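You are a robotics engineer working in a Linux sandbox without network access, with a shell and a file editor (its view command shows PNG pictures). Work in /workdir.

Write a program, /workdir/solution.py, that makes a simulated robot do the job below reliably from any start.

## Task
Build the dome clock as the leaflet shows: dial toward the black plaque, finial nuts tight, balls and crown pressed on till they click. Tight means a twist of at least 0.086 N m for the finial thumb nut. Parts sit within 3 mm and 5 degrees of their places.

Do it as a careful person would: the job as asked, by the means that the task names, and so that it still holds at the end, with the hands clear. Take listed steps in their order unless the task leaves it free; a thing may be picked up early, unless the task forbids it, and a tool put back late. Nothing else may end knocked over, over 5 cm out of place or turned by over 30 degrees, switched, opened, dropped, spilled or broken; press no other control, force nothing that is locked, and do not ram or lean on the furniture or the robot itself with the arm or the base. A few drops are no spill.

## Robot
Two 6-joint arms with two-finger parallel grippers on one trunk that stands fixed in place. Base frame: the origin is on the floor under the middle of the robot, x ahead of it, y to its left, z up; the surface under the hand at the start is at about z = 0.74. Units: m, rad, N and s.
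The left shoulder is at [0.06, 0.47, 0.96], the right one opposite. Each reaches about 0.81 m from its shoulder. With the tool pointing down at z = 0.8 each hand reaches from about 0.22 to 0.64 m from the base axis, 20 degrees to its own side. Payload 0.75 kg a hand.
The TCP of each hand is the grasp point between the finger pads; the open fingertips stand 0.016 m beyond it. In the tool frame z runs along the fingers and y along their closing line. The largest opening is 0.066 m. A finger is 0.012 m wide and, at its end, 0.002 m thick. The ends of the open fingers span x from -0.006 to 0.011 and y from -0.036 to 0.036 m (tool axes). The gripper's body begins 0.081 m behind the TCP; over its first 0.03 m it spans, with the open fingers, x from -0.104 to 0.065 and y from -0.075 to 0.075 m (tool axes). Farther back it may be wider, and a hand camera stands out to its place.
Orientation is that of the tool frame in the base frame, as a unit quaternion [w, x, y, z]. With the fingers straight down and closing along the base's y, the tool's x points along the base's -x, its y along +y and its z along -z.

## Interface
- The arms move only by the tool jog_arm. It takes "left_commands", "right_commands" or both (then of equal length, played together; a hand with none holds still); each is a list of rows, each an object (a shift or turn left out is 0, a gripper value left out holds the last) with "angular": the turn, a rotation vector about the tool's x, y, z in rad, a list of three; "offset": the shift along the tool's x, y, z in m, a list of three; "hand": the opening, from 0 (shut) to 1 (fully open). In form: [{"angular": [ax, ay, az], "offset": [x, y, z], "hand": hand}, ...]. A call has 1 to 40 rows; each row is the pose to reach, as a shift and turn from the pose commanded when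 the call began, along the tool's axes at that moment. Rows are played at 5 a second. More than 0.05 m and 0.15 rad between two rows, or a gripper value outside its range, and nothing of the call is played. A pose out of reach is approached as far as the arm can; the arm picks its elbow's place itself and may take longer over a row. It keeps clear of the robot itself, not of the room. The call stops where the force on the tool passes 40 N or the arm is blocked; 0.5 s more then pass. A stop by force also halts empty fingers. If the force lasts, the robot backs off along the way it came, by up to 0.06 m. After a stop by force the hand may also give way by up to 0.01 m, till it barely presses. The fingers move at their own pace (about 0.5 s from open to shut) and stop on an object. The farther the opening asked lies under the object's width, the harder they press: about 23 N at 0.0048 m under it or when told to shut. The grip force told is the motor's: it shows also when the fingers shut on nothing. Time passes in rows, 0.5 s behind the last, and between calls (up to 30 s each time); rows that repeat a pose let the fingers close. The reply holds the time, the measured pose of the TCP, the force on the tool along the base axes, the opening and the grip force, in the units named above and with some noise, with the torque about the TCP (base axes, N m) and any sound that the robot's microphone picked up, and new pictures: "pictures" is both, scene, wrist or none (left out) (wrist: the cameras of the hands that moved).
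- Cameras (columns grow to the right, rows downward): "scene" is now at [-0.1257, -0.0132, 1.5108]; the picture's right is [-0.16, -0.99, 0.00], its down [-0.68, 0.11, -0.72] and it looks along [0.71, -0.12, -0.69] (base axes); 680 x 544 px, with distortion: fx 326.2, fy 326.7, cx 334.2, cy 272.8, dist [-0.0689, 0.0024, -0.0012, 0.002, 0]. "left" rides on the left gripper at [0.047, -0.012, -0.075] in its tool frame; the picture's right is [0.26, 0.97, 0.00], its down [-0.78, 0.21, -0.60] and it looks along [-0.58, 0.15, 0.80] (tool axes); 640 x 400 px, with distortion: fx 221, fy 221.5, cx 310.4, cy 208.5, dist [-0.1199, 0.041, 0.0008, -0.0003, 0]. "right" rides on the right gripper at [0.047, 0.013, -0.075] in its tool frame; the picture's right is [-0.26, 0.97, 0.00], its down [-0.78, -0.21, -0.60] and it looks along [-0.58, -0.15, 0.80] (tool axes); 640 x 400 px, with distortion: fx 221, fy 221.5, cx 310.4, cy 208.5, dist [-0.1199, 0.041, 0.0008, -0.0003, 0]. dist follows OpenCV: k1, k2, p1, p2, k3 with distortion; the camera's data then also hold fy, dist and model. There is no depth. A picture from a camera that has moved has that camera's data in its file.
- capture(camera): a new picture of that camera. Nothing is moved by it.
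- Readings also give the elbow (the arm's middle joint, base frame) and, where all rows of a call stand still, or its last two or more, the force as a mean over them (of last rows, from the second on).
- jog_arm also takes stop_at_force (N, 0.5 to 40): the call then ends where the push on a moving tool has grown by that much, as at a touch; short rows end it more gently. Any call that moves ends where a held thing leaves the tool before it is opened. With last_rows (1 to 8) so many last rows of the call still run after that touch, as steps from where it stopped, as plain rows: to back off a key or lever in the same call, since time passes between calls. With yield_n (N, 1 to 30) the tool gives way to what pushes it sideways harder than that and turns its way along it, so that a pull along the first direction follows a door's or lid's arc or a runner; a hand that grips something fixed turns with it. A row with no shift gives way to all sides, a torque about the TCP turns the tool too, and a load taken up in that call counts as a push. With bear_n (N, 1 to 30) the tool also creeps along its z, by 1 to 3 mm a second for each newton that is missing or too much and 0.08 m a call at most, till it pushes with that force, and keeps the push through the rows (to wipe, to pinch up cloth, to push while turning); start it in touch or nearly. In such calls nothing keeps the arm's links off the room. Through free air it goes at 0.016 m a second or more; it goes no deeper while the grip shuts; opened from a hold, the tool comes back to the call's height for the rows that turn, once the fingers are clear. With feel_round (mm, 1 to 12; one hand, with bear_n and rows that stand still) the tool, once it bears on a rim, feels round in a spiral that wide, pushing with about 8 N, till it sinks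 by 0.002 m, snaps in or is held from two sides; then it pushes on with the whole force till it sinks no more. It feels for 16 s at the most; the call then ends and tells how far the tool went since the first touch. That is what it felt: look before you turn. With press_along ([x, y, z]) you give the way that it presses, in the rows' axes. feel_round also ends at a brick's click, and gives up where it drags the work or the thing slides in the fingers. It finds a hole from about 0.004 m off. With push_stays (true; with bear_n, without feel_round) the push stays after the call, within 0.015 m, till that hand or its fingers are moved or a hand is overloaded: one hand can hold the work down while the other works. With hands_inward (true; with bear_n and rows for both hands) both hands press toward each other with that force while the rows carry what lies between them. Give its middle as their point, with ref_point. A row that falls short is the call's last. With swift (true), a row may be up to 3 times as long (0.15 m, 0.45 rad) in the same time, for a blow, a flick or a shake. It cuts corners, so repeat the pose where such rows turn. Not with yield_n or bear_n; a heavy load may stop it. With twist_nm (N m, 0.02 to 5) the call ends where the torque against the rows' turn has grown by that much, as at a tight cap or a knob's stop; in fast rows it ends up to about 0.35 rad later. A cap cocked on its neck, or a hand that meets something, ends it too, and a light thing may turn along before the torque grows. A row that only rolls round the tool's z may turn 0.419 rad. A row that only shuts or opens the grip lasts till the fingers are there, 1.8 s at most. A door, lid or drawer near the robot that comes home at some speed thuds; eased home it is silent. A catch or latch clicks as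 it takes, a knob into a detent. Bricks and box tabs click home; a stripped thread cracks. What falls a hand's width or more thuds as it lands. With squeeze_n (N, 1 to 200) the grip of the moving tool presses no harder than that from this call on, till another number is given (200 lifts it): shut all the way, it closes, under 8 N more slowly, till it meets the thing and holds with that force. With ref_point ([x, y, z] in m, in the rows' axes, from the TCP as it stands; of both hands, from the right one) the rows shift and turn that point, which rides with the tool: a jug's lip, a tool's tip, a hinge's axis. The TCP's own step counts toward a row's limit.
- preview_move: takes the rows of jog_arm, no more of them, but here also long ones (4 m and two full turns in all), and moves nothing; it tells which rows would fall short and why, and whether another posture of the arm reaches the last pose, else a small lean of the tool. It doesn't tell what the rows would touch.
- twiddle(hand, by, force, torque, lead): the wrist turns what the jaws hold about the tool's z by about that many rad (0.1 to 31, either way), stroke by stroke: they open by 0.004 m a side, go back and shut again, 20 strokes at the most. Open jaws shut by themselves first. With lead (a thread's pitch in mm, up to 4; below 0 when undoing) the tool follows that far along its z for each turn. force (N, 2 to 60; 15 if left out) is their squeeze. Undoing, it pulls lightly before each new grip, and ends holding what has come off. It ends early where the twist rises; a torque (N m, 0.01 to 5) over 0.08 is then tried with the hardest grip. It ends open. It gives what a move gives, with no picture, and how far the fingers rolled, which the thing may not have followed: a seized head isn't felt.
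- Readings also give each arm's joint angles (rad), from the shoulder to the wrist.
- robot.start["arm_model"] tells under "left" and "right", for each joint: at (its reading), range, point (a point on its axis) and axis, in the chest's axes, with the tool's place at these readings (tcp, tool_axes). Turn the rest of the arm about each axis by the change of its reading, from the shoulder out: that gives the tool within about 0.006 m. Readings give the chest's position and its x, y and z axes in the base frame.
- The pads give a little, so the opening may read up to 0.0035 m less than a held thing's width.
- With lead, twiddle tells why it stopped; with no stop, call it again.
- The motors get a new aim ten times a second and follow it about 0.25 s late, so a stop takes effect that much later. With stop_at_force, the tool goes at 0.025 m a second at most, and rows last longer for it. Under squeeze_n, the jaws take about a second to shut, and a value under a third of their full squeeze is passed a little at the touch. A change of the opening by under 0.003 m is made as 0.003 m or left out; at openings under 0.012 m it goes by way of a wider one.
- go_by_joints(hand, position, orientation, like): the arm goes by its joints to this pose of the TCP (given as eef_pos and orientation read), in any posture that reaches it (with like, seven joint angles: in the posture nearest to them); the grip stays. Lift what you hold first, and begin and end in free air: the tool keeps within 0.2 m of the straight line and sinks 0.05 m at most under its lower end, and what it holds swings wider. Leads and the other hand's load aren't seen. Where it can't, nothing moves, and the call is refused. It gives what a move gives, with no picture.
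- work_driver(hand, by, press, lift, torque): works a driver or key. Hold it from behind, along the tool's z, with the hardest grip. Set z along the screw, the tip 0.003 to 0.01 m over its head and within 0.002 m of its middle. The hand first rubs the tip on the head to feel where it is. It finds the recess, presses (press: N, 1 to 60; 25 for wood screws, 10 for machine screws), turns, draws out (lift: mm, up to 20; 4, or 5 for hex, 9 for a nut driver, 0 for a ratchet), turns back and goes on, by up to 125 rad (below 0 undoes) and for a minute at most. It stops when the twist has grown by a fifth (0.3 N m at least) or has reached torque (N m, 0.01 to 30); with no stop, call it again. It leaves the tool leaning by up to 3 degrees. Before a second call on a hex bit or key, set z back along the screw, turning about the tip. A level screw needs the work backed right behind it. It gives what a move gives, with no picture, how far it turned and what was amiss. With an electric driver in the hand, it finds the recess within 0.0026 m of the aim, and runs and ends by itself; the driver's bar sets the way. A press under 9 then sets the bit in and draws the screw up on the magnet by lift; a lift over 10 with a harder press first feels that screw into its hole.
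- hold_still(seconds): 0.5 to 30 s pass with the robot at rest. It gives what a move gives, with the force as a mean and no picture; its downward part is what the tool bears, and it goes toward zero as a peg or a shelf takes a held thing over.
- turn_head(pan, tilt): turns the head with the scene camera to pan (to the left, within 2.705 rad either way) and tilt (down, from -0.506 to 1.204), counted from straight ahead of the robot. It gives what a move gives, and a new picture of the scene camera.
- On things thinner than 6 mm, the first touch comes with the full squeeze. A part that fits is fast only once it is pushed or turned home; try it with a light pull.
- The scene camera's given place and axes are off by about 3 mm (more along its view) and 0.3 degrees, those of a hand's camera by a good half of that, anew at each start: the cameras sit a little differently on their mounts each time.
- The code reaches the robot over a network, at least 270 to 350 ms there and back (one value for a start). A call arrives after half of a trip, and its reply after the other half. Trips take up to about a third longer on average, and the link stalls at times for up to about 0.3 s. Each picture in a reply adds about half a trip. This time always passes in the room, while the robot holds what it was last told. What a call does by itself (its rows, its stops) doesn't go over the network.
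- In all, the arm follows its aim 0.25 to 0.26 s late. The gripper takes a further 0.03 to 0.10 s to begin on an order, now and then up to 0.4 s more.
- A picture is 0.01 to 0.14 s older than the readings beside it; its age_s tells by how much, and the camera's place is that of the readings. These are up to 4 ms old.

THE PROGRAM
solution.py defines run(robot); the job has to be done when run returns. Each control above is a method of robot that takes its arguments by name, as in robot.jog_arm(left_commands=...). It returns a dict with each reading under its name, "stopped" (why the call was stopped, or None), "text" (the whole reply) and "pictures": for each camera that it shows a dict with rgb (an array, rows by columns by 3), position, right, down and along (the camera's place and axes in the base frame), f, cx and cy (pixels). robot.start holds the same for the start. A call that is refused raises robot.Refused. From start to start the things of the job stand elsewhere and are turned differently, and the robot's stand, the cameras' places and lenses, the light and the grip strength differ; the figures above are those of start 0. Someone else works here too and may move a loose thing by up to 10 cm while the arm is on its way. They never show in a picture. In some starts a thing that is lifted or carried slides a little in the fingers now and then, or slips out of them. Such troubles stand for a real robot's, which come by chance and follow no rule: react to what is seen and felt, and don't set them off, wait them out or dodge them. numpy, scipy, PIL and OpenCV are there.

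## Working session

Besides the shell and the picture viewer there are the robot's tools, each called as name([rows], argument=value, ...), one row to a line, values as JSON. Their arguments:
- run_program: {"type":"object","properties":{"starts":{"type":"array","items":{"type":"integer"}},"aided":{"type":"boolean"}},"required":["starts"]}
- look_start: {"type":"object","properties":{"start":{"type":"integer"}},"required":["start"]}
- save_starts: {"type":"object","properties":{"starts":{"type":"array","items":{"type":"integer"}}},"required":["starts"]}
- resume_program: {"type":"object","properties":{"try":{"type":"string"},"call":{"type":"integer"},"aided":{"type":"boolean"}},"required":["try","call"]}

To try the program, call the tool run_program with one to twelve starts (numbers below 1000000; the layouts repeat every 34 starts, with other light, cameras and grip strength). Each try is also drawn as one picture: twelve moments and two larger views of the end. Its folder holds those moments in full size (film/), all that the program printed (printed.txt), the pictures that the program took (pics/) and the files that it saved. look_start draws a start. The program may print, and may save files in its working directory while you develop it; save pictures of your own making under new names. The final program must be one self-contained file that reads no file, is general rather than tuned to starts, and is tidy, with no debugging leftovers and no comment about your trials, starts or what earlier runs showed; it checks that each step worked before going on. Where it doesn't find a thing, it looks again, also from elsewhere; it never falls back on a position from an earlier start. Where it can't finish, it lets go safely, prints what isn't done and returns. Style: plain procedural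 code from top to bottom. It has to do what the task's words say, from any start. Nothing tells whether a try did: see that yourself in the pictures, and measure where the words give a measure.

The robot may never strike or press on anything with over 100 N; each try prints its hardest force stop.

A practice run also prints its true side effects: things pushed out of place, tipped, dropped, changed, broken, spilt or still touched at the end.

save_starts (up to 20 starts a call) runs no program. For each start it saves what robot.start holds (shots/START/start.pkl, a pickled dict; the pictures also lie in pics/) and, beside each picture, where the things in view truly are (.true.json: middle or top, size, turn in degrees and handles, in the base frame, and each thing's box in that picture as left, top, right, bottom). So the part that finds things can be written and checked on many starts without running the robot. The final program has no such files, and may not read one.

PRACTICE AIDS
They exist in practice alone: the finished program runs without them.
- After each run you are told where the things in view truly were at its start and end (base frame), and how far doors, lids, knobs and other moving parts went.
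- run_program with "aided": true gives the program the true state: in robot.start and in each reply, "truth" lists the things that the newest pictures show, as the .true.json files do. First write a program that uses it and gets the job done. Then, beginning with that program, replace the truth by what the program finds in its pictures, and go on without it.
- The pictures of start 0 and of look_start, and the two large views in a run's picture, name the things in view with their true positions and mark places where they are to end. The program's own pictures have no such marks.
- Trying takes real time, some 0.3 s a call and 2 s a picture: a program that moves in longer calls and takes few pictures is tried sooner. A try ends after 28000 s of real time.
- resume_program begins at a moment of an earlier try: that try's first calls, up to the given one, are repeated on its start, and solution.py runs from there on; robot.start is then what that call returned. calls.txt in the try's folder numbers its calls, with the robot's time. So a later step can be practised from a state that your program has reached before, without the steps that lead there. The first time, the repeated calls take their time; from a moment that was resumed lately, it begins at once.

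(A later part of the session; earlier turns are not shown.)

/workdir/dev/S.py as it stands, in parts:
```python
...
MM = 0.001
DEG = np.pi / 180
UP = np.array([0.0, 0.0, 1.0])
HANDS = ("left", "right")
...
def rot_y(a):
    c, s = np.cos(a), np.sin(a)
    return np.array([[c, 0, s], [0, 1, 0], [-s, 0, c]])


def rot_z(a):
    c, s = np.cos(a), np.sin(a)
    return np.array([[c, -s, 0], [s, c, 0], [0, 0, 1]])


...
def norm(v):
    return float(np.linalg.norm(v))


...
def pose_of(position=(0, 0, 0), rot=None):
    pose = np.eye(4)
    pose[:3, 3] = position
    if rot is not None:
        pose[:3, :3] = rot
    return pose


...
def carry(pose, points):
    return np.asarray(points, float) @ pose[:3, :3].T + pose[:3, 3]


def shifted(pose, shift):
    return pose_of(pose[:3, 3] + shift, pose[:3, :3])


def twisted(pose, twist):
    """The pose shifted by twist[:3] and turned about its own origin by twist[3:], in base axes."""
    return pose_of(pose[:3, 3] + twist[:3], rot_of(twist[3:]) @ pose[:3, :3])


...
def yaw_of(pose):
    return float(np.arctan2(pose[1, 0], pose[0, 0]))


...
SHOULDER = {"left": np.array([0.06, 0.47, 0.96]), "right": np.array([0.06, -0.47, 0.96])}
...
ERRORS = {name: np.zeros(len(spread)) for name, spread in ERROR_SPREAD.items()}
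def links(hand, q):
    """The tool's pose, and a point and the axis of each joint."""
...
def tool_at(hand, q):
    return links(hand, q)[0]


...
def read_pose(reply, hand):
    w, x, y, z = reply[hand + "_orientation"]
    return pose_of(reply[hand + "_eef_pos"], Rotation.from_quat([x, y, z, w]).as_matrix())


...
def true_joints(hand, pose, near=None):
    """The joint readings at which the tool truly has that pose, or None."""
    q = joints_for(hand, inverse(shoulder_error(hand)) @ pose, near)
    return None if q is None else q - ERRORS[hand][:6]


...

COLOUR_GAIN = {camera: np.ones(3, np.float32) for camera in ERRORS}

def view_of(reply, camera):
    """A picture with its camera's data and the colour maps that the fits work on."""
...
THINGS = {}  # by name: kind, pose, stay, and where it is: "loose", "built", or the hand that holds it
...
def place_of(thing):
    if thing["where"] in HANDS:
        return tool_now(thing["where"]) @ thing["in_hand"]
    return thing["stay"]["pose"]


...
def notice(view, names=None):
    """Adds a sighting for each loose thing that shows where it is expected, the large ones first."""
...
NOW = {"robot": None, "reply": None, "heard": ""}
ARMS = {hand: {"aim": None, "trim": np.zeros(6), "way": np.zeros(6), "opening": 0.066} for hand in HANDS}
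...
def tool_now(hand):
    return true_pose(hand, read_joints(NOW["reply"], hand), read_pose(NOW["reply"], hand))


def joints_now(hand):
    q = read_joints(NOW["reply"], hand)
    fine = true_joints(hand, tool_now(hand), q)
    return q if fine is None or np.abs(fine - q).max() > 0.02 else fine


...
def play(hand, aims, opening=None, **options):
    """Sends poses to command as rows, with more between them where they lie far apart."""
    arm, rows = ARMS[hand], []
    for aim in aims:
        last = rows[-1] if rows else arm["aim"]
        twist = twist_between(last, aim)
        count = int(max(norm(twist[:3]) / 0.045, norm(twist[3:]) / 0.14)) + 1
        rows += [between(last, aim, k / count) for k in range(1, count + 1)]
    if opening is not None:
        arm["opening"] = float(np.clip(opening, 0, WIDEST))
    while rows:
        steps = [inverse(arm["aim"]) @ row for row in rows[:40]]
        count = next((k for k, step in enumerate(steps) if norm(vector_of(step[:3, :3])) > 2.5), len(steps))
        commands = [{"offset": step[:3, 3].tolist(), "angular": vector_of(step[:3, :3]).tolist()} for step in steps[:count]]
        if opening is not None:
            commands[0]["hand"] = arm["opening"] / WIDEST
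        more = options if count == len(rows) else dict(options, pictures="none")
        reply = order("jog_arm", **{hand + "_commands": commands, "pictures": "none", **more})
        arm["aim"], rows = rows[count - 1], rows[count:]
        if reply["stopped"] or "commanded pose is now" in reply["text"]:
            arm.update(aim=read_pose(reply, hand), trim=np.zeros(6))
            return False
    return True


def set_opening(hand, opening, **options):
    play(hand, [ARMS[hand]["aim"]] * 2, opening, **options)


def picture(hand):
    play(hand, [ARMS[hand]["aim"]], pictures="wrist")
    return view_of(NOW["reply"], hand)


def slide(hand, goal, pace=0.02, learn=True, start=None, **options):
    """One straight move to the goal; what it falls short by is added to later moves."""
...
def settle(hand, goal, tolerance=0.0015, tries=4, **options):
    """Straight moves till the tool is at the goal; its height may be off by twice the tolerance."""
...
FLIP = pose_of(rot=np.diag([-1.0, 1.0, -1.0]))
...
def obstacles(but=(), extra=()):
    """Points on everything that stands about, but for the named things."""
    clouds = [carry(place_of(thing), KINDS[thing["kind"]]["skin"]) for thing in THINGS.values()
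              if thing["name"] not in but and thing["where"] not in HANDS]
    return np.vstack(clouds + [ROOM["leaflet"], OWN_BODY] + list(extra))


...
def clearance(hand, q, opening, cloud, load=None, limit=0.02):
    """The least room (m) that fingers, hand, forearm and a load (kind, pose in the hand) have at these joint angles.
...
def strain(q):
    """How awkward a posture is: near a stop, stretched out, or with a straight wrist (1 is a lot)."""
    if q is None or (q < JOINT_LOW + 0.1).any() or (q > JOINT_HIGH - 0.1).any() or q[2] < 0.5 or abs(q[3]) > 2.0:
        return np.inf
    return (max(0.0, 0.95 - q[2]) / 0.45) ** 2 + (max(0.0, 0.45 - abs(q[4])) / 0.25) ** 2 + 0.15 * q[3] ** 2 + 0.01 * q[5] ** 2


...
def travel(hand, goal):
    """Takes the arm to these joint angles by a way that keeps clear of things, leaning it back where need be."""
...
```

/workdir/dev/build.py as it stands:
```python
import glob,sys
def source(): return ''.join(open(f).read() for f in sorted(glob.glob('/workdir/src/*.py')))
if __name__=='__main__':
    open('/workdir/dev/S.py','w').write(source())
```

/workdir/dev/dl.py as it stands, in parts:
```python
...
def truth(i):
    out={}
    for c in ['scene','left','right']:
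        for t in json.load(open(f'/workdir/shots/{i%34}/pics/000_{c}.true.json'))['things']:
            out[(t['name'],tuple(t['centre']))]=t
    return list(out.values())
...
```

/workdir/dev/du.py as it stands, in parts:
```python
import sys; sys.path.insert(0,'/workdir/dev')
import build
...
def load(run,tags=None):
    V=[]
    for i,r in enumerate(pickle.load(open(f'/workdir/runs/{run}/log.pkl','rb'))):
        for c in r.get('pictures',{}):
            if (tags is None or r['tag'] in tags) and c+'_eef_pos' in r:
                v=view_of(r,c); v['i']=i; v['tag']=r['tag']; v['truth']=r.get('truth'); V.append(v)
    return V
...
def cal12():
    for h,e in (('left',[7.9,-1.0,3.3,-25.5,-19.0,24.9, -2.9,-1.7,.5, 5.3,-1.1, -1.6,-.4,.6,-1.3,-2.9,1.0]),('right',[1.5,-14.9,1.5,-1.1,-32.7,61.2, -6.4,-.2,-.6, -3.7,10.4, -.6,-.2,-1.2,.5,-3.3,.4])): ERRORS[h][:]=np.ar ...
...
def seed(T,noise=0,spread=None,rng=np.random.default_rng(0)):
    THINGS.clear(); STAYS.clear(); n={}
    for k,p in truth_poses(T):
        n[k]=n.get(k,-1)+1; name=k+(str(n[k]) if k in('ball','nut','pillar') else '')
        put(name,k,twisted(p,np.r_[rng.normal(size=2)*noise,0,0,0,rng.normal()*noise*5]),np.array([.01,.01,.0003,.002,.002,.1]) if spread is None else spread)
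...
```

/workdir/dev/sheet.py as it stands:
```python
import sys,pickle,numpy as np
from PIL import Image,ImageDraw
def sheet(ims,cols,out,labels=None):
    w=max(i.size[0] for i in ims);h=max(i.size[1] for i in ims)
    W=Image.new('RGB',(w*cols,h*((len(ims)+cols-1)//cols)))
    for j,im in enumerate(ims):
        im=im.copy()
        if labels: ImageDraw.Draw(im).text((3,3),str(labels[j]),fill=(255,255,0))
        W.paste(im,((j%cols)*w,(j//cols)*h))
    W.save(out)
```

```bash
cd /workdir && cat runs/008_start12/printed.txt | head -20; head -5 runs/008_start12/calls.txt; python3 -c "
import pickle
r=pickle.load(open('runs/008_start12/log.pkl','rb'))[3]
print(r.keys()); print(r['text'])
s=pickle.load(open('shots/12/start.pkl','rb')); print(s.keys())
"
```

```text
1 2.1 s go_by_joints
2 3.8 s go_by_joints
3 5.3 s jog_arm
4 6.3 s jog_arm
5 7.4 s jog_arm
dict_keys(['stopped', 'text', 'time', 'left_eef_pos', 'left_orientation', 'left_wrist_force', 'left_wrist_torque', 'left_gripper_width', 'left_gripper_force', 'left_joint angles', 'left_elbow', 'right_eef_pos', 'right_orientation', 'right_wrist_force', 'right_wrist_torque', 'right_gripper_width', 'right_gripper_force', 'right_joint angles', 'right_elbow', "left joints allow a turn about the tool's z of", 'chest position', 'chest axes', 'head pan, tilt', 'pictures', 'tag', 'cmd'])
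time: 6.3
left_eef_pos: [0.2977, 0.0007, 0.8944]
left_orientation: [-0.005, 0.537, 0.843, 0.003]
left_wrist_force: [-0.2, -0.5, 1.8]
left_wrist_torque: [0.03, 0.0, 0.07]
left_gripper_width: 0.066
left_gripper_force: 0.2
left_joint angles: [1.101, 0.679, 0.0, 1.1, 0.0, 1.375, -0.035]
left_elbow: [0.1658, 0.2612, 1.156]
right_eef_pos: [0.2202, -0.4488, 1.098]
right_orientation: [-0.004, -0.001, 1.0, -0.002]
right_wrist_force: [1.3, 1.7, 2.1]
right_wrist_torque: [0.03, -0.03, -0.02]
right_gripper_width: 0.066
right_gripper_force: 0.0
right_joint angles: [0.133, -0.637, 0.0, 2.002, -0.002, 1.784, 0.131]
right_elbow: [-0.0689, -0.487, 1.2369]
left joints allow a turn about the tool's z of: [2.967, -2.967]
chest position: [-0.0001, 0.0001, 0.9601]
chest axes: [[1.0, 0.0, 0.0], [0.0, 1.0, 0.0], [0.0, 0.0, 1.0]]
head pan, tilt: [0.063, 0.77]
dict_keys(['stopped', 'text', 'time', 'left_eef_pos', 'left_orientation', 'left_wrist_force', 'left_wrist_torque', 'left_gripper_width', 'left_gripper_force', 'left_joint angles', 'left_elbow', 'right_eef_pos', 'right_orientation', 'right_wrist_force', 'right_wrist_torque', 'right_gripper_width', 'right_gripper_force', 'right_joint angles', 'right_elbow', 'chest position', 'chest axes', 'head pan, tilt', 'pictures', 'arm_model'])
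```

```bash
cd /workdir && df -h . | tail -1 && du -sh runs && ls runs/006_start12/pics | head -5 && cat runs/006_start12/pics/$(ls runs/006_start12/pics | grep json | sed -n 5p) | head -c 900; echo; head -12 runs/006_start12/calls.txt
cat > dev/H.py <<'EOF'
"""dev harness: logs every call, keeps replies (pictures included) for later."""
import sys, time, traceback
sys.path.insert(0,'/workdir/dev')
from du import *
import S
L={'f':None,'n':0,'replies':[],'tag':'','t0':0}
def say(*a,show=False):
    print(*a,file=L['f'],flush=True)
    if show: print(*a)
def tag(t): L['tag']=t; say('##',t)
def brief(r,h):
    p=S.tool_now(h)
    return f"{h[0].upper()} {np.round(p[:3,3]*1000,1)} F{r[h+'_wrist_force']} T{r[h+'_wrist_torque']} w{r[h+'_gripper_width']*1000:.1f} g{r[h+'_gripper_force']}"
def begin(robot,n=0):
    L.update(f=open('log.txt','w'),n=n,replies=[],t0=time.time())
    S.NOW.update(robot=robot,reply=robot.start)
    for h in HANDS: S.ARMS[h]['aim']=read_pose(robot.start,h)
    L['replies'].append(dict(robot.start,tag='start',n=n))
    inner=S.order
    def order(control,**a):
        try: r=inner(control,**a)
        except robot.Refused as e:
            say('REFUSED',control,e); raise
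        L['n']+=1
        h=a.get('hand') or ('left' if 'left_commands' in a else 'right' if 'right_commands' in a else None)
        extra=[l for l in r['text'].split('\n') if l and not l.startswith(('left_','right_','chest','head','time')) and 'joints allow' not in l]
        opts={k:v for k,v in a.items() if not k.endswith('commands') and k not in('hand','position','orientation','like') and v!='none'}
        say(f"{L['n']:4d} {r.get('time',0):6.1f} {control[:6]}{len(a.get(str(h)+'_commands',[]))}",brief(r,h) if h and h+'_eef_pos' in r else '',opts or '',r['stopped'] or '',extra or '')
        k=dict(r,tag=L['tag'],n=L['n'],errors={c:e.copy() for c,e in S.ERRORS.items()},args=a)
        if r.get('pictures'):
            k['things']={t['name']:(t['kind'],t['where'],S.place_of(t)) for t in S.THINGS.values()}
            k['pictures']={c:dict(p,rgb=cv2.imencode('.jpg',p['rgb'][...,::-1],[cv2.IMWRITE_JPEG_QUALITY,97,cv2.IMWRITE_JPEG_SAMPLING_FACTOR,cv2.IMWRITE_JPEG_SAMPLING_FACTOR_444])[1]) for c,p in r['pictures'].items()}
        L['replies'].append(k)
        return r
    S.order=order
    return order
def end():
    pickle.dump(L['replies'],open('log.pkl','wb')); say('real time %.0f'%(time.time()-L['t0']))
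STATE=('THINGS','STAYS','DOUBT','ERRORS','ARMS','ROOM','COLOUR_GAIN')
def checkpoint(name):
    pickle.dump((L['n'],{k:getattr(S,k) for k in STATE}),open(f'ck_{name}.pkl','wb')); say('CHECKPOINT',name,L['n'])
def restore(path):
    n,d=pickle.load(open(path,'rb')); L['n']=n
    for k,v in d.items():
        o=getattr(S,k)
        if isinstance(o,list): o[:]=v
        else: o.clear(); o.update(v)
def guarded(f):
    def run(robot):
        begin(robot)
        try: f(robot)
        except Exception: say(traceback.format_exc()[-900:],show=True)
        finally: end()
    return run
def replies(run):
    R=pickle.load(open(glob.glob(f'/workdir/runs/{run}*/log.pkl')[0],'rb'))
    return {r['n']:r for r in R}
def view_at(R,n,cam=None,errors=True):
    r=R[n]; cam=cam or list(r['pictures'])[0]; p=r['pictures'][cam]
    if p['rgb'].ndim<3: p['rgb']=cv2.imdecode(p['rgb'],1)[...,::-1]
    if errors and 'errors' in r:
        for c,e in r['errors'].items(): S.ERRORS[c]=e.copy()
    v=view_of(r,cam); v['n']=n; v['tag']=r['tag']; v['things']=r.get('things'); return v
def ori(az,lean=0): return rot_z(az*DEG)@rot_y(-lean*DEG)@FLIP[:3,:3]
def azim(h,p): return np.degrees(np.arctan2(p[1]-SHOULDER[h][1],p[0]-SHOULDER[h][0]))
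def tool_for(point,R,depth=8): return pose_of(np.array(point)-R@[.0035,0,depth*MM],R)
EOF
cat > solution.py <<'EOF'
import sys; sys.path.insert(0,'/workdir/dev')
from H import *
@guarded
def run(robot):
    cal12(); seed(truth(12),spread=np.array([.001,.001,.0003,.002,.002,.02])); h='left'
    b=THINGS['base']; P=place_of(b)
    az=yaw_of(P)/DEG-180
    top=carry(P,[0,0,.0315])
    G=tool_for(top,ori(az),13)
    for dz in (.13,.10):
        tag('look'); travel(h,true_joints(h,shifted(G,dz*UP)))
        settle(h,shifted(G,dz*UP)); say(notice(picture(h)))
    set_opening(h,.035)
    tag('down'); settle(h,shifted(G,.03*UP)); settle(h,G,.001); say(G[:3,3]*1000)
    picture(h)
    tag('grip'); set_opening(h,0); S.order('hold_still',seconds=.5)
    tag('lift'); slide(h,shifted(G,.05*UP),pace=.01,learn=False); picture(h); S.order('hold_still',seconds=1)
    G2=twisted(G,np.r_[.075,0.02,0,0,0,-40*DEG]); G2=G2
    slide(h,shifted(G2,.05*UP),pace=.01,learn=False); picture(h)
    tag('put'); slide(h,shifted(G2,.02*UP),pace=.005,learn=False); slide(h,shifted(G2,.005*UP),pace=.005,learn=False); picture(h)
    slide(h,G2,pace=.005,learn=False)
    set_opening(h,.035); picture(h)
    slide(h,shifted(G2,.12*UP)); picture(h)
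EOF
```

```text
/dev/vda        252G  1.9G   80G   3% /
378M	runs
000_left.json
000_left.png
000_right.json
000_right.png
000_scene.json
{"position": [0.2268, -0.2083, 1.0226], "right": [-0.7077, 0.6789, 0.1956], "down": [0.1902, -0.0836, 0.9781], "along": [0.6804, 0.7295, -0.07], "f": 221.0, "cx": 310.4, "cy": 208.5, "fy": 221.5, "dist": [-0.1199, 0.041, 0.0008, -0.0003, 0], "model": "radial", "age_s": 0.108}
1 2.3 s go_by_joints
2 5.3 s jog_arm
3 5.7 s capture
4 7.7 s jog_arm
5 8.1 s capture
6 11.6 s jog_arm
7 11.9 s capture
8 14.5 s jog_arm
9 14.9 s capture
10 17.5 s jog_arm
11 17.9 s capture
12 23.3 s jog_arm
```

run_program(starts=[12])

```text
start 12: the program ran to its end; ended at 52 s after 33 calls; force stops 0; side effects: none; picture: runs/009_start12/film.png
truly, at the start (base frame, m): clock base middle [0.392, 0.031, 0.796], turned 172.0 degrees; pendulum middle [0.521, 0.209, 0.772], turned 101.0 degrees; clock pillar middle [0.387, 0.372, 0.783], turned -98.0 degrees; clock pillar middle [0.38, 0.317, 0.783], turned -98.0 degrees; clock platform middle [0.44, 0.33, 0.766], turned -98.0 degrees; clock movement middle [0.478, -0.171, 0.776], turned 145.0 degrees; glass dome middle [0.633, -0.269, 0.851], turned -78.0 degrees; pendulum ball middle [0.43, 0.474, 0.749], turned 40.0 degrees; pendulum ball middle [0.258, 0.04, 0.749], turned -6.0 degrees; pendulum ball middle [0.346, 0.463, 0.749], turned 121.0 degrees; pendulum ball middle [0.566, 0.276, 0.749], turned -46.0 degrees; finial thumb nut middle [0.537, -0.074, 0.748], turned 97.0 degrees; finial thumb nut middle [0.493, -0.102, 0.748], turned 136.0 degrees; clock crown middle [0.237, -0.023, 0.748], turned 57.0 degrees; clock parts board middle [0.376, 0.288, 0.751], turned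 -98.0 degrees; crown block middle [0.31, -0.24, 0.749], turned -90.0 degrees
truly, at the end (base frame, m): clock base middle [0.465, 0.055, 0.796], turned 132.0 degrees; pendulum middle [0.521, 0.209, 0.772], turned 101.0 degrees; clock pillar middle [0.387, 0.372, 0.783], turned -98.0 degrees; clock pillar middle [0.38, 0.317, 0.783], turned -98.0 degrees; clock platform middle [0.44, 0.33, 0.766], turned -98.0 degrees; clock movement middle [0.478, -0.171, 0.776], turned 145.0 degrees; glass dome middle [0.633, -0.269, 0.851], turned -78.0 degrees; pendulum ball middle [0.43, 0.474, 0.749], turned 40.0 degrees; pendulum ball middle [0.258, 0.04, 0.749], turned -6.0 degrees; pendulum ball middle [0.346, 0.463, 0.749], turned 121.0 degrees; pendulum ball middle [0.566, 0.276, 0.749], turned -46.0 degrees; finial thumb nut middle [0.537, -0.074, 0.748], turned 97.0 degrees; finial thumb nut middle [0.493, -0.102, 0.748], turned 136.0 degrees; clock crown middle [0.237, -0.023, 0.748], turned 57.0 degrees; leaflet middle [0.725, 0.166, 0.873], turned -89.0 degrees; clock parts board middle [0.376, 0.288, 0.751], turned -98.0 degrees
```

```bash
cd /workdir && cut -c1-200 runs/009_start12/log.txt
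```

```text
## look
   1    2.2 go_by_0 R [ 209.9 -454.9 1116.6] F[1.5, 2.1, 1.5] T[0.01, -0.03, -0.08] w66.0 g0.1   
   2    4.2 go_by_0 L [390.7  30.4 908. ] F[-4.1, 6.1, -0.6] T[0.01, 0.03, -0.06] w66.0 g0.0   
   3    5.4 jog_ar2 L [395.2  29.1 908.1] F[5.4, -7.0, -0.2] T[0.04, 0.07, 0.09] w66.0 g0.0   
   4    6.7 jog_ar2 L [394.5  30.6 912.4] F[3.5, -6.1, 0.0] T[0.0, -0.01, 0.08] w66.0 g0.2   
   5    8.0 jog_ar2 L [394.1  31.5 913.3] F[-0.9, 0.8, -2.2] T[-0.05, -0.01, -0.05] w66.0 g0.1   
   6    9.3 jog_ar2 L [396.6  26.7 919.1] F[3.2, -5.2, 0.8] T[0.05, -0.01, 0.03] w66.0 g0.1   
   7   10.3 jog_ar1 L [396.9  26.5 919. ] F[4.3, -6.3, 0.1] T[0.06, 0.01, 0.07] w66.0 g0.0 {'pictures': 'wrist'}  
['board', 'base', 'platform', 'nut0']
## look
   8   11.8 go_by_0 L [394.6  30.9 880.1] F[0.5, -0.4, 0.9] T[-0.02, 0.06, -0.07] w66.0 g0.0   
   9   13.1 jog_ar2 L [393.5  31.3 879.8] F[-0.9, 1.0, -1.2] T[0.01, -0.02, -0.03] w66.0 g0.1   
  10   14.3 jog_ar2 L [395.8  27.7 885.3] F[0.8, -0.4, -0.4] T[0.08, 0.01, -0.04] w66.0 g0.2   
  11   15.6 jog_ar2 L [393.7  30.9 877.8] F[1.9, -2.1, -0.9] T[-0.04, -0.02, 0.04] w66.0 g0.1   
  12   16.8 jog_ar2 L [393.5  30.4 883. ] F[-0.7, 1.5, -1.4] T[-0.01, -0.08, 0.09] w66.0 g0.2   
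  13   17.9 jog_ar1 L [393.6  30.2 883.5] F[0.0, 0.0, -2.1] T[-0.04, -0.05, 0.07] w66.0 g0.0 {'pictures': 'wrist'}  
['board', 'base', 'platform', 'nut0']
  14   19.6 jog_ar2 L [393.8  29.7 884.3] F[1.8, -2.0, -1.4] T[0.05, -0.01, 0.03] w35.1 g0.1   
## down
  15   21.5 jog_ar5 L [397.9  28.6 818.8] F[0.3, -0.7, 1.0] T[-0.01, 0.06, -0.01] w35.1 g0.1   
  16   22.8 jog_ar2 L [395.4  30.3 814.4] F[-0.6, 0.9, 1.2] T[0.02, 0.0, -0.05] w35.1 g0.0   
  17   24.2 jog_ar3 L [395.5  29.7 783.8] F[-0.5, -0.5, 1.6] T[0.03, 0.01, 0.06] w35.1 g0.0   
[395.33  29.52 784.5 ]
  18   25.3 jog_ar1 L [395.4  29.7 783.7] F[0.1, 0.9, 3.7] T[0.08, 0.05, 0.06] w35.1 g0.1 {'pictures': 'wrist'}  
## grip
  19   26.9 jog_ar2 L [395.3  29.8 783.8] F[-1.8, 4.2, 2.7] T[-0.31, -0.02, 0.07] w16.9 g32.6   
  20   28.2 hold_s0  {'seconds': 0.5}  
## lift
  21   30.5 jog_ar7 L [387.   40.2 793.8] F[5.8, -7.2, -16.0] T[-0.08, -0.03, -0.03] w16.9 g33.1   
  22   31.6 jog_ar1 L [387.1  39.9 794.3] F[6.3, -9.5, -15.4] T[-0.06, -0.04, -0.04] w16.9 g33.4 {'pictures': 'wrist'}  
  23   33.6 hold_s0  {'seconds': 1}  
  24   38.5 jog_ar20 L [466.5  53.9 821. ] F[-8.0, 8.1, -8.8] T[-0.06, -0.04, 0.02] w16.9 g33.1   
  25   39.6 jog_ar1 L [466.6  53.9 821. ] F[-7.4, 7.7, -8.6] T[-0.03, -0.02, 0.06] w16.9 g32.7 {'pictures': 'wrist'}  
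## put
  26   41.6 jog_ar5 L [468.1  53.9 792.2] F[-1.4, 1.0, -7.1] T[-0.01, 0.03, 0.05] w16.9 g32.8   
  27   43.1 jog_ar3 L [467.1  54.5 784. ] F[1.2, 0.2, 7.8] T[0.22, 0.24, -0.07] w16.9 g33.2   
  28   44.1 jog_ar1 L [467.   54.5 784. ] F[1.0, 0.4, 6.7] T[0.28, 0.17, -0.04] w16.9 g33.0 {'pictures': 'wrist'}  
  29   45.8 jog_ar3 L [467.7  53.8 783.9] F[-1.1, 3.3, 1.2] T[0.36, 0.03, -0.01] w16.9 g32.5   
  30   47.2 jog_ar2 L [470.4  48.9 783.9] F[4.3, -5.3, -1.1] T[-0.01, 0.04, -0.01] w35.1 g0.0   
  31   48.3 jog_ar1 L [470.3  48.9 783.9] F[5.5, -5.1, -1.3] T[0.03, 0.06, -0.04] w35.1 g0.1 {'pictures': 'wrist'}  
  32   51.0 jog_ar8 L [470.   50.7 905.2] F[-3.1, 2.9, 0.1] T[-0.07, -0.02, -0.03] w35.1 g0.0   
  33   52.0 jog_ar1 L [469.9  50.6 905.1] F[-3.3, 2.7, 0.6] T[-0.07, -0.02, 0.01] w35.1 g0.0 {'pictures': 'wrist'}  
real time 28
```

View /workdir/runs/009_start12/film.png

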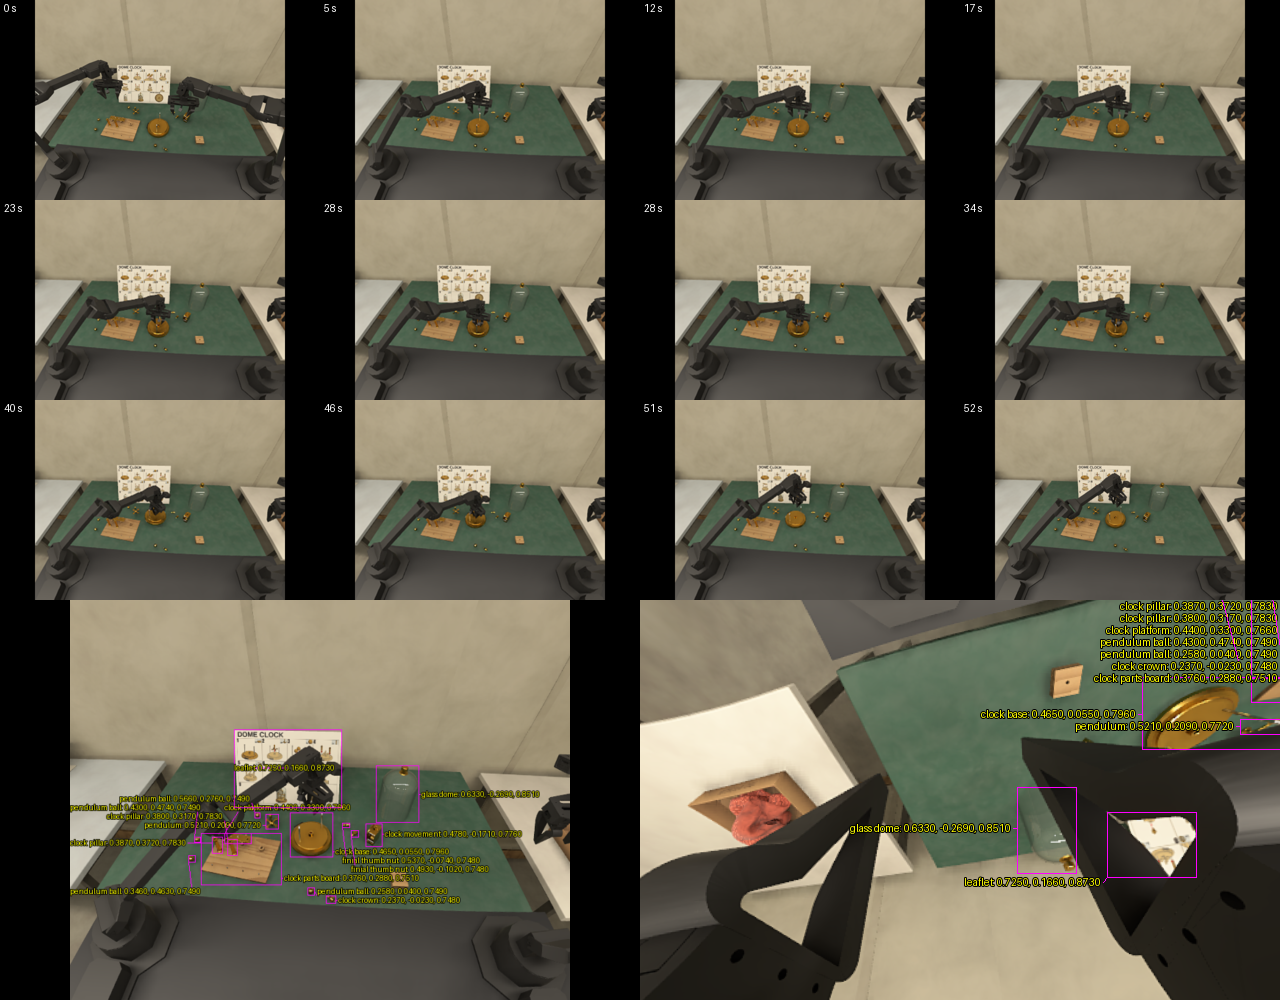

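```bash
cd /workdir
cat > solution.py <<'EOF'
import sys; sys.path.insert(0,'/workdir/dev')
from H import *
import os
@guarded
def run(robot):
    n=int(os.getcwd().split('start')[-1]); seed(truth(n)); rng=np.random.default_rng(n); D=[]
    for h in HANDS:
        k=0
        while k<7:
            r=rng.uniform(.3,.68); a=rng.uniform(-60,10)*(-MIRROR[h]); p=SHOULDER[h]*[1,1,0]+[r*np.cos(a*DEG),r*np.sin(a*DEG),rng.uniform(.82,.95)]
            q=true_joints(h,pose_of(p,ori(a,rng.choice([0,0,25,40]))@rot_z(rng.uniform(-1,1))))
            if strain(q)>1.5 or clearance(h,q,.066,obstacles(),limit=.06)<.05 or p[0]>.55 or p[0]<.27: continue
            k+=1; travel(h,q); c=q.copy(); signs=rng.choice([-1,1],6)
            for s in [.035,.004,.004,-.07,-.004,-.004,.01,.01,.01,.01,.01,.004,0,0]:
                c=c+s*signs; play(h,[tool_at(h,c)]*2); D.append((h,k,s,signs,c.copy(),joints_now(h),S.NOW['reply'][h+'_wrist_force']))
    pickle.dump(D,open('D.pkl','wb'))
EOF
```

```text
(no output)
```

run_program(starts=[12,3,20])

```text
start 12: the program ran to its end; ended at 283 s after 213 calls; force stops 0; side effects: none; picture: runs/010_start12/film.png
truly, at the start (base frame, m): clock base middle [0.392, 0.031, 0.796], turned 172.0 degrees; pendulum middle [0.521, 0.209, 0.772], turned 101.0 degrees; clock pillar middle [0.387, 0.372, 0.783], turned -98.0 degrees; clock pillar middle [0.38, 0.317, 0.783], turned -98.0 degrees; clock platform middle [0.44, 0.33, 0.766], turned -98.0 degrees; clock movement middle [0.478, -0.171, 0.776], turned 145.0 degrees; glass dome middle [0.633, -0.269, 0.851], turned -78.0 degrees; pendulum ball middle [0.43, 0.474, 0.749], turned 40.0 degrees; pendulum ball middle [0.258, 0.04, 0.749], turned -6.0 degrees; pendulum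 ball middle [0.346, 0.463, 0.749], turned 121.0 degrees; pendulum ball middle [0.566, 0.276, 0.749], turned -46.0 degrees; finial thumb nut middle [0.537, -0.074, 0.748], turned 97.0 degrees; finial thumb nut middle [0.493, -0.102, 0.748], turned 136.0 degrees; clock crown middle [0.237, -0.023, 0.748], turned 57.0 degrees; clock parts board middle [0.376, 0.288, 0.751], turned -98.0 degrees; crown block middle [0.31, -0.24, 0.749], turned -90.0 degrees
truly, at the end (base frame, m): clock base middle [0.392, 0.031, 0.796], turned 172.0 degrees; pendulum middle [0.521, 0.209, 0.772], turned 101.0 degrees; clock pillar middle [0.387, 0.372, 0.783], turned -98.0 degrees; clock pillar middle [0.38, 0.317, 0.783], turned -98.0 degrees; clock platform middle [0.44, 0.33, 0.766], turned -98.0 degrees; clock movement middle [0.478, -0.171, 0.776], turned 145.0 degrees; glass dome middle [0.633, -0.269, 0.851], turned -78.0 degrees; pendulum ball middle [0.43, 0.474, 0.749], turned 40.0 degrees; pendulum ball middle [0.258, 0.04, 0.749], turned -6.0 degrees; pendulum ball middle [0.346, 0.463, 0.749], turned 121.0 degrees; pendulum ball middle [0.566, 0.276, 0.749], turned -46.0 degrees; finial thumb nut middle [0.537, -0.074, 0.748], turned 97.0 degrees; finial thumb nut middle [0.493, -0.102, 0.748], turned 136.0 degrees; clock crown middle [0.237, -0.023, 0.748], turned 57.0 degrees; crown block middle [0.31, -0.24, 0.749], turned -90.0 degrees; clock parts board middle [0.376, 0.288, 0.751], turned -98.0 degrees

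start 3: the program ran to its end; ended at 283 s after 216 calls; force stops 0; side effects: none; picture: runs/010_start3/film.png
truly, at the start (base frame, m): clock base middle [0.344, -0.008, 0.796], turned 99.0 degrees; pendulum middle [0.304, 0.488, 0.772], turned -58.0 degrees; clock pillar middle [0.355, 0.371, 0.783], turned -92.0 degrees; clock pillar middle [0.353, 0.315, 0.783], turned -92.0 degrees; clock platform middle [0.412, 0.334, 0.766], turned -92.0 degrees; clock movement middle [0.485, 0.021, 0.776], turned -16.0 degrees; glass dome middle [0.422, -0.354, 0.851], turned -18.0 degrees; pendulum ball middle [0.276, 0.25, 0.757], turned 72.0 degrees; pendulum ball middle [0.235, 0.422, 0.749], turned 3.0 degrees; pendulum ball middle [0.397, 0.17, 0.757], turned 122.0 degrees; pendulum ball middle [0.542, 0.082, 0.749], turned 52.0 degrees; finial thumb nut middle [0.222, 0.048, 0.748], turned -48.0 degrees; finial thumb nut middle [0.25, -0.361, 0.748], turned 88.0 degrees; clock crown middle [0.341, -0.218, 0.748], turned 36.0 degrees; clock parts board middle [0.352, 0.286, 0.751], turned -92.0 degrees; crown block middle [0.26, -0.24, 0.749], turned -90.0 degrees
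truly, at the end (base frame, m): clock base middle [0.344, -0.008, 0.796], turned 99.0 degrees; pendulum middle [0.304, 0.488, 0.772], turned -58.0 degrees; clock pillar middle [0.355, 0.371, 0.783], turned -92.0 degrees; clock pillar middle [0.353, 0.315, 0.783], turned -92.0 degrees; clock platform middle [0.412, 0.334, 0.766], turned -92.0 degrees; clock movement middle [0.485, 0.021, 0.776], turned -16.0 degrees; glass dome middle [0.422, -0.354, 0.851], turned -18.0 degrees; pendulum ball middle [0.276, 0.25, 0.757], turned 72.0 degrees; pendulum ball middle [0.235, 0.422, 0.749], turned 3.0 degrees; pendulum ball middle [0.397, 0.17, 0.757], turned 122.0 degrees; pendulum ball middle [0.542, 0.082, 0.749], turned 52.0 degrees; finial thumb nut middle [0.222, 0.048, 0.748], turned -48.0 degrees; finial thumb nut middle [0.25, -0.361, 0.748], turned 88.0 degrees; clock crown middle [0.341, -0.218, 0.748], turned 36.0 degrees; crown block middle [0.26, -0.24, 0.749], turned -90.0 degrees; clock parts board middle [0.352, 0.286, 0.751], turned -92.0 degrees

start 20: the program ran to its end; ended at 281 s after 216 calls; force stops 0; side effects: none; picture: runs/010_start20/film.png
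truly, at the start (base frame, m): clock base middle [0.528, 0.095, 0.796], turned 77.0 degrees; pendulum middle [0.338, 0.124, 0.772], turned 88.0 degrees; clock pillar middle [0.432, 0.519, 0.783], turned -102.0 degrees; clock pillar middle [0.421, 0.465, 0.783], turned -102.0 degrees; clock platform middle [0.482, 0.473, 0.766], turned -102.0 degrees; clock movement middle [0.362, -0.063, 0.776], turned -96.0 degrees; glass dome middle [0.437, -0.343, 0.851], turned 114.0 degrees; pendulum ball middle [0.576, 0.369, 0.749], turned -145.0 degrees; pendulum ball middle [0.252, 0.353, 0.749], turned -121.0 degrees; pendulum ball middle [0.278, 0.425, 0.749], turned 29.0 degrees; pendulum ball middle [0.398, 0.213, 0.749], turned 3.0 degrees; finial thumb nut middle [0.435, -0.158, 0.748], turned -52.0 degrees; finial thumb nut middle [0.246, 0.119, 0.748], turned 141.0 degrees; clock crown middle [0.313, 0.189, 0.748], turned -32.0 degrees; crown block middle [0.31, -0.14, 0.749], turned -90.0 degrees; clock parts board middle [0.415, 0.436, 0.751], turned -102.0 degrees
truly, at the end (base frame, m): clock base middle [0.528, 0.095, 0.796], turned 77.0 degrees; pendulum middle [0.338, 0.124, 0.772], turned 88.0 degrees; clock pillar middle [0.432, 0.519, 0.783], turned -102.0 degrees; clock pillar middle [0.421, 0.465, 0.783], turned -102.0 degrees; clock platform middle [0.482, 0.473, 0.766], turned -102.0 degrees; clock movement middle [0.362, -0.063, 0.776], turned -96.0 degrees; glass dome middle [0.437, -0.343, 0.851], turned 114.0 degrees; pendulum ball middle [0.576, 0.369, 0.749], turned -145.0 degrees; pendulum ball middle [0.252, 0.353, 0.749], turned -121.0 degrees; pendulum ball middle [0.278, 0.425, 0.749], turned 29.0 degrees; pendulum ball middle [0.398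, 0.213, 0.749], turned 3.0 degrees; finial thumb nut middle [0.435, -0.158, 0.748], turned -52.0 degrees; finial thumb nut middle [0.246, 0.119, 0.748], turned 141.0 degrees; clock crown middle [0.313, 0.189, 0.748], turned -32.0 degrees; crown block middle [0.31, -0.14, 0.749], turned -90.0 degrees; clock parts board middle [0.415, 0.436, 0.751], turned -102.0 degrees
```

```bash
cd /workdir && cat > tmp/band.py <<'EOF'
import sys; sys.path.insert(0,'dev')
from du import *
np.set_printoptions(precision=1)
for run in ('010_start12','010_start3','010_start20'):
    D=pickle.load(open(f'runs/{run}/D.pkl','rb')); print(run)
    for i in range(0,len(D),14):
        B=D[i:i+14]; h=B[0][0]; sg=B[0][3]; E=np.array([(b[4]-b[5]) for b in B])*1e3
        up=E[1:3].mean(0); dn=E[4:6].mean(0); q=B[0][5]
        tool,o,_=links(h,q); out=[norm((p-SHOULDER[h])[:2]) for p in (o[2],o[3],tool[:3,3]-.1*tool[:3,2])]
        print(h[0],np.round(out,2).tolist(),'q5 %.2f'%q[4],'b',(up-dn)/2*sg,'m',(up+dn)/2)
D=pickle.load(open('runs/010_start12/D.pkl','rb'))
for b in D[:28]: print('%6.3f'%b[2],(b[4]-b[5])*1e3*b[3],(b[5]-D[0 if b[1]==1 else 14][5])*1e3*b[3])
EOF
python3 tmp/band.py
```

```text
010_start12
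l [0.15, 0.4, 0.4] q5 0.96 b [ 7.5 11.4  6.4  2.6 -1.5  1.2] m [  1.1 -14.7 -10.6  -0.8   1.7   2.9]
l [0.11, 0.34, 0.33] q5 0.91 b [ 6.4  8.9  6.7  2.9 -0.8  3.8] m [  1.5 -12.9 -11.2  -1.4   2.2   1.6]
l [0.08, 0.33, 0.33] q5 1.06 b [6.1 7.7 7.  1.2 1.8 4.9] m [ -0.6 -15.1  -7.3   0.3  -1.6  -0.8]
l [0.09, 0.31, 0.32] q5 0.75 b [ 5.   9.3  5.5  4.3  5.2 -1.3] m [ -1.7 -12.8  -8.3   0.8   2.1  -0.3]
l [0.13, 0.37, 0.43] q5 0.37 b [ 4.9  9.7  7.5 -0.9  1.8  1.8] m [ -0.2 -18.   -6.5   1.4  -5.3  -1.4]
l [0.11, 0.37, 0.42] q5 0.67 b [ 6.8 11.1  9.5 -1.4  2.4 -0.4] m [  0.4 -15.5 -11.8  -3.9  -1.1   6.8]
l [0.2, 0.47, 0.51] q5 0.82 b [ 5.1 10.4  5.8  2.8  3.1  3.1] m [  0.5 -21.9  -8.4   0.7  -4.3  -0.9]
r [0.13, 0.4, 0.44] q5 0.69 b [6.8 9.5 6.6 0.8 1.6 8.1] m [ -0.8 -15.3 -12.6   2.1   1.9  -3.7]
r [0.05, 0.2, 0.26] q5 0.17 b [ 6.3  7.5  4.6 13.6  0.5 12.5] m [  2.2  -8.3 -10.7  -9.4  -0.1  12.7]
r [0.15, 0.4, 0.4] q5 0.90 b [ 8.4 11.8  4.9  2.6  3.1  2.1] m [ -0.7 -18.   -6.7   1.2  -1.7  -0.1]
r [0.11, 0.37, 0.41] q5 0.63 b [ 5.5 11.1  6.4 -1.6 -0.5  7.4] m [ -1.5 -15.   -9.7   2.8  -3.6  -4. ]
r [0.12, 0.4, 0.41] q5 1.13 b [5.5 9.7 8.1 0.1 1.9 1.8] m [  0.7 -13.5 -12.1  -0.5   3.3   0.3]
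r [0.16, 0.39, 0.39] q5 0.88 b [5.2 8.5 5.2 4.  2.4 3.2] m [ -0.3 -17.4  -5.7  -1.6  -1.9   0.7]
r [0.06, 0.31, 0.31] q5 0.96 b [7.4 5.8 5.6 4.  2.  8.7] m [ -0.6 -10.8  -7.2   2.2  -0.5  -2.3]
010_start3
l [0.09, 0.34, 0.33] q5 1.03 b [4.4 6.3 4.8 0.7 2.8 0.1] m [ -0.2 -14.1  -6.9  -0.1  -0.7  -1.1]
l [0.12, 0.36, 0.39] q5 0.54 b [ 3.9 12.   5.3 -1.   0.1  7. ] m [ -0.3 -14.5 -12.8   1.3   1.4  -2.8]
l [0.21, 0.5, 0.53] q5 0.90 b [ 5.4 13.1  3.9  3.7 -2.5  4.8] m [ -0.4 -21.1 -11.7   0.3  -2.    3.4]
l [0.12, 0.37, 0.37] q5 1.08 b [ 5.5 10.1  5.6  2.2  0.2  5. ] m [  0.6 -16.3  -8.4  -0.6   2.   -0. ]
l [0.22, 0.49, 0.55] q5 0.61 b [ 3.7 15.1 -0.7  5.4  1.8  7.5] m [ -0.8 -22.6 -11.6   2.2  -2.5  -4.1]
l [0.15, 0.37, 0.37] q5 0.92 b [4.1 7.9 5.  1.6 1.5 3.5] m [  1.  -18.1  -4.8  -0.9  -0.6   0.8]
l [0.06, 0.3, 0.33] q5 0.51 b [ 4.3  7.5  7.7 -0.9  2.7  0.5] m [ -2.4 -12.5  -6.2   3.9  -4.7  -4.6]
r [0.22, 0.5, 0.54] q5 0.76 b [ 4.1 13.7  5.2 -1.3 -2.5  6. ] m [ -1.5 -24.7  -9.1   1.4  -2.5  -1.3]
r [0.1, 0.34, 0.34] q5 0.94 b [3.4 7.9 7.3 0.6 2.3 9.4] m [ -0.4 -15.6  -8.8   1.5   1.1  -2.1]
r [0.21, 0.5, 0.5] q5 1.18 b [ 3.6 17.6  1.2  1.7  5.3  5.3] m [ -0.2 -19.5 -13.5  -0.5   0.9  -0.5]
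r [0.19, 0.48, 0.48] q5 1.35 b [ 6.1 13.6  8.7  2.   0.6  3.9] m [ -0.6 -21.6  -6.7   0.7  -2.2   0.8]
r [0.21, 0.46, 0.47] q5 1.03 b [ 4.3 11.8  7.6  2.  -1.3  4.4] m [ -1.  -18.3 -10.8  -0.8   0.2  -0.5]
r [0.28, 0.58, 0.57] q5 1.53 b [ 5.  17.   2.2  1.6  1.7  7.2] m [  0.1 -27.7  -5.6   0.6   0.1   1.5]
r [0.03, 0.23, 0.28] q5 0.62 b [4.5 7.4 9.  1.3 3.7 1.2] m [  2.   -9.2 -11.1  -2.2   1.    2.5]
010_start20
l [0.17, 0.41, 0.42] q5 0.89 b [ 7.  13.6  7.9  2.6 -1.9  6.8] m [ -3.5 -18.1  -3.6   1.8  -1.9  -4. ]
l [0.12, 0.39, 0.44] q5 0.69 b [ 3.5 10.3  8.4  1.6  3.   3. ] m [ -0.6 -18.5  -6.5  -3.6  -5.   -1.2]
l [0.1, 0.36, 0.4] q5 0.64 b [4.7 8.2 6.2 3.3 1.3 3.5] m [  2.6 -19.3  -5.7  -2.5  -2.5   4.2]
l [0.15, 0.36, 0.36] q5 0.81 b [ 4.4 10.2  8.3  2.5  1.4  4.5] m [  2.7 -13.8  -6.2  -2.2  -3.7   3.3]
l [0.05, 0.28, 0.34] q5 0.18 b [ 5.   9.8 10.3  4.5  2.7  6.4] m [ -0.4 -13.8  -6.7   4.2  -4.   -4.1]
l [0.13, 0.4, 0.45] q5 0.65 b [ 2.3 14.9  1.5 -0.8  4.8  0.2] m [  0.8 -20.1 -10.2  -3.1  -2.7   5.5]
l [0.16, 0.39, 0.38] q5 1.00 b [ 3.4  8.1  7.2  0.6 -0.8  6.6] m [  0.3 -19.2  -1.1  -0.7  -1.7   0.5]
r [0.25, 0.53, 0.59] q5 0.62 b [ 5.6 17.   1.3 -0.8 -1.3  4.9] m [ -2.3 -24.5 -11.9   4.5  -3.7  -7.3]
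r [0.14, 0.37, 0.38] q5 0.81 b [6.  6.9 7.7 1.1 3.8 7. ] m [ -3.5 -15.8  -6.9   0.9  -2.4  -4.3]
r [0.19, 0.43, 0.5] q5 0.26 b [ 7.1 13.7  8.7 -0.8  4.4  0.7] m [  0.8 -21.3 -11.   -5.3  -0.7   7.1]
r [0.03, 0.27, 0.33] q5 0.26 b [ 6.6 10.   6.   3.5 -2.6  4.5] m [  2.9 -10.4 -12.  -14.4  -1.9  14. ]
r [0.21, 0.49, 0.48] q5 1.31 b [ 7.4 10.   6.2  2.9  4.4  3.9] m [ -1.1 -20.2 -10.1   0.6  -1.3  -0.1]
r [0.23, 0.52, 0.55] q5 0.96 b [ 5.5 14.1 11.1 -0.4  3.1  5.7] m [ -2.6 -21.1 -14.6   2.5   1.3  -4.2]
r [0.27, 0.57, 0.57] q5 1.45 b [ 4.7  9.6 11.9  3.9  3.9  4.3] m [ -0.1 -30.8   1.5  -1.4  -4.3  -0.1]
 0.035 [ 3.1 27.3 17.9 -0.2  2.8  9.7] [-0. -0. -0.  0.  0.  0.]
 0.004 [ 6.5 26.  17.   2.   1.   5. ] [0.6 5.3 4.8 1.8 5.8 8.8]
 0.004 [ 6.4 26.1 17.   1.6 -0.6  3.2] [ 4.7  9.2  8.9  6.2 11.4 14.5]
-0.070 [-6.   5.8  4.4 -2.7  1.3  2.5] [-52.9 -40.5 -48.5 -59.5 -60.5 -54.7]
-0.004 [-9.7  2.   5.7 -6.2  4.9  4.1] [-53.1 -40.7 -53.8 -60.  -68.1 -60.3]
-0.004 [-7.5  4.6  2.6 -0.6  1.6 -0.7] [-59.4 -47.2 -54.8 -69.6 -68.8 -59.6]
 0.010 [ 3.5 14.8 11.9  0.2  1.8  6.6] [-60.3 -47.5 -54.1 -60.4 -58.9 -56.8]
 0.010 [ 4.2 25.3 13.7 -0.7  0.7  8.5] [-51.1 -48.  -45.8 -49.5 -47.9 -48.8]
 0.010 [ 9.8 29.6 10.3  6.4 -6.2  0.6] [-46.7 -42.3 -32.4 -46.6 -30.9 -30.9]
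 0.010 [ 6.6 26.7 13.2  3.2 -1.1  5.3] [-33.5 -29.4 -25.4 -33.4 -26.1 -25.5]
 0.010 [ 4.4 29.3 12.4  1.3 -4.5  5.9] [-21.3 -21.9 -14.5 -21.5 -12.7 -16.1]
 0.004 [ 6.6 24.4 13.2  1.8 -0.1  3.4] [-19.5 -13.1 -11.3 -18.  -13.1  -9.7]
 0.000 [ 6.4 24.1 12.5  1.8 -1.1  1.7] [-19.3 -12.8 -10.6 -18.  -12.1  -8. ]
 0.000 [ 5.  24.2 11.5 -0.6 -1.8  4.6] [-17.8 -12.9  -9.6 -15.6 -11.4 -10.8]
 0.035 [ 5.9 -5.6 -0.5  2.6  2.2  1.8] [-0.  0.  0. -0. -0.  0.]
 0.004 [ 4.2 -2.9 -4.6  6.2 -3.3  6.5] [ 5.7  1.3  8.1  0.4  9.5 -0.8]
 0.004 [ 5.6 -5.1 -4.6  2.5 -2.7  4.3] [ 8.3  7.6 12.1  8.1 12.9  5.5]
-0.070 [ -6.1 -23.8 -15.   -1.    3.1  -5.4] [-50.  -43.8 -47.5 -58.4 -62.9 -54.8]
-0.004 [ -8.6 -21.3 -18.3  -0.3   0.4  -2. ] [-51.4 -50.3 -48.1 -63.1 -64.2 -62.2]
-0.004 [ -7.2 -22.3 -17.5  -2.7  -3.   -2.5] [-56.8 -53.3 -53.  -64.7 -64.8 -65.7]
 0.010 [  3.6 -11.6  -6.8  -0.5  -1.9   0.5] [-57.7 -54.  -53.6 -56.9 -55.9 -58.7]
 0.010 [ 3.9 -5.4  1.3  6.1  5.8 12. ] [-48.  -50.2 -51.7 -53.5 -53.6 -60.2]
 0.010 [ 8.1 -3.3 -2.5  1.4  1.4  5.1] [-42.2 -42.3 -38.  -38.8 -39.2 -43.3]
 0.010 [10.7 -1.8 -2.8 -3.5 -0.2 -3.4] [-34.8 -33.7 -27.7 -23.9 -27.6 -24.8]
 0.010 [ 7.2 -3.4 -2.5 -0.3  1.6  0.7] [-21.3 -22.2 -17.9 -17.1 -19.4 -18.9]
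 0.004 [ 7.7 -2.2 -3.5  3.6 -2.1  4.2] [-17.8 -19.4 -13.  -16.9 -11.7 -18.4]
 0.000 [ 6.9 -1.9 -4.7  3.5 -3.1  5.1] [-16.9 -19.7 -11.8 -16.9 -10.7 -19.3]
 0.000 [ 5.2 -3.6 -3.5  4.5 -1.8  7.3] [-15.2 -17.9 -12.9 -17.8 -12.  -21.5]
```

```bash
cd /workdir && cat > tmp/band2.py <<'EOF'
import sys; sys.path.insert(0,'dev')
from du import *
np.set_printoptions(precision=4)
X=[];M=[];Bd=[]
for run in ('010_start12','010_start3','010_start20'):
    D=pickle.load(open(f'runs/{run}/D.pkl','rb'))
    for i in range(0,len(D),14):
        B=D[i:i+14]; h=B[0][0]; sg=B[0][3]; E=np.array([(b[4]-b[5]) for b in B])
        up=E[[0,1,2,9,10,11]].mean(0); dn=E[3:6].mean(0); q=B[0][5]
        tool,o,_=links(h,q); out=[norm((p-SHOULDER[h])[:2]) for p in (o[2],o[3],tool[:3,3]-.1*tool[:3,2])]
        X.append([1]+out); M.append((up+dn)/2); Bd.append((up-dn)/2*sg)
X,M,Bd=map(np.array,(X,M,Bd))
print('mean m',M.mean(0),'sd',M.std(0)); print('mean b',Bd.mean(0),'sd',Bd.std(0))
for nm,y,A in (('m2',M[:,1],X[:,[0,3]]),('b2',Bd[:,1],X[:,[0,3]]),('m3',M[:,2],np.c_[X[:,0],X[:,3]-X[:,1]]),('b3',Bd[:,2],np.c_[X[:,0],X[:,3]-X[:,1]]),('m5',M[:,4],np.c_[X[:,0],X[:,3]-X[:,2]])):
    c=np.linalg.lstsq(A,y,rcond=None)[0]; print(nm,c,(y-A@c).std())
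EOF
python3 tmp/band2.py
```

```text
mean m [-0.0002 -0.0173 -0.0087 -0.0005 -0.0013  0.0004] sd [0.0012 0.0046 0.003  0.0028 0.0019 0.0035]
mean b [0.0049 0.0107 0.0068 0.0017 0.0017 0.0044] sd [0.0013 0.0026 0.0025 0.0017 0.002  0.0022]
m2 [ 0.0035 -0.0496] 0.0018052449387224955
b2 [-0.0003  0.0264] 0.001413050957537226
m3 [-0.0006 -0.0293] 0.002754735261299203
b3 [0.0065 0.001 ] 0.0024879524656456755
m5 [-0.0007 -0.0287] 0.0017748090754762746
```

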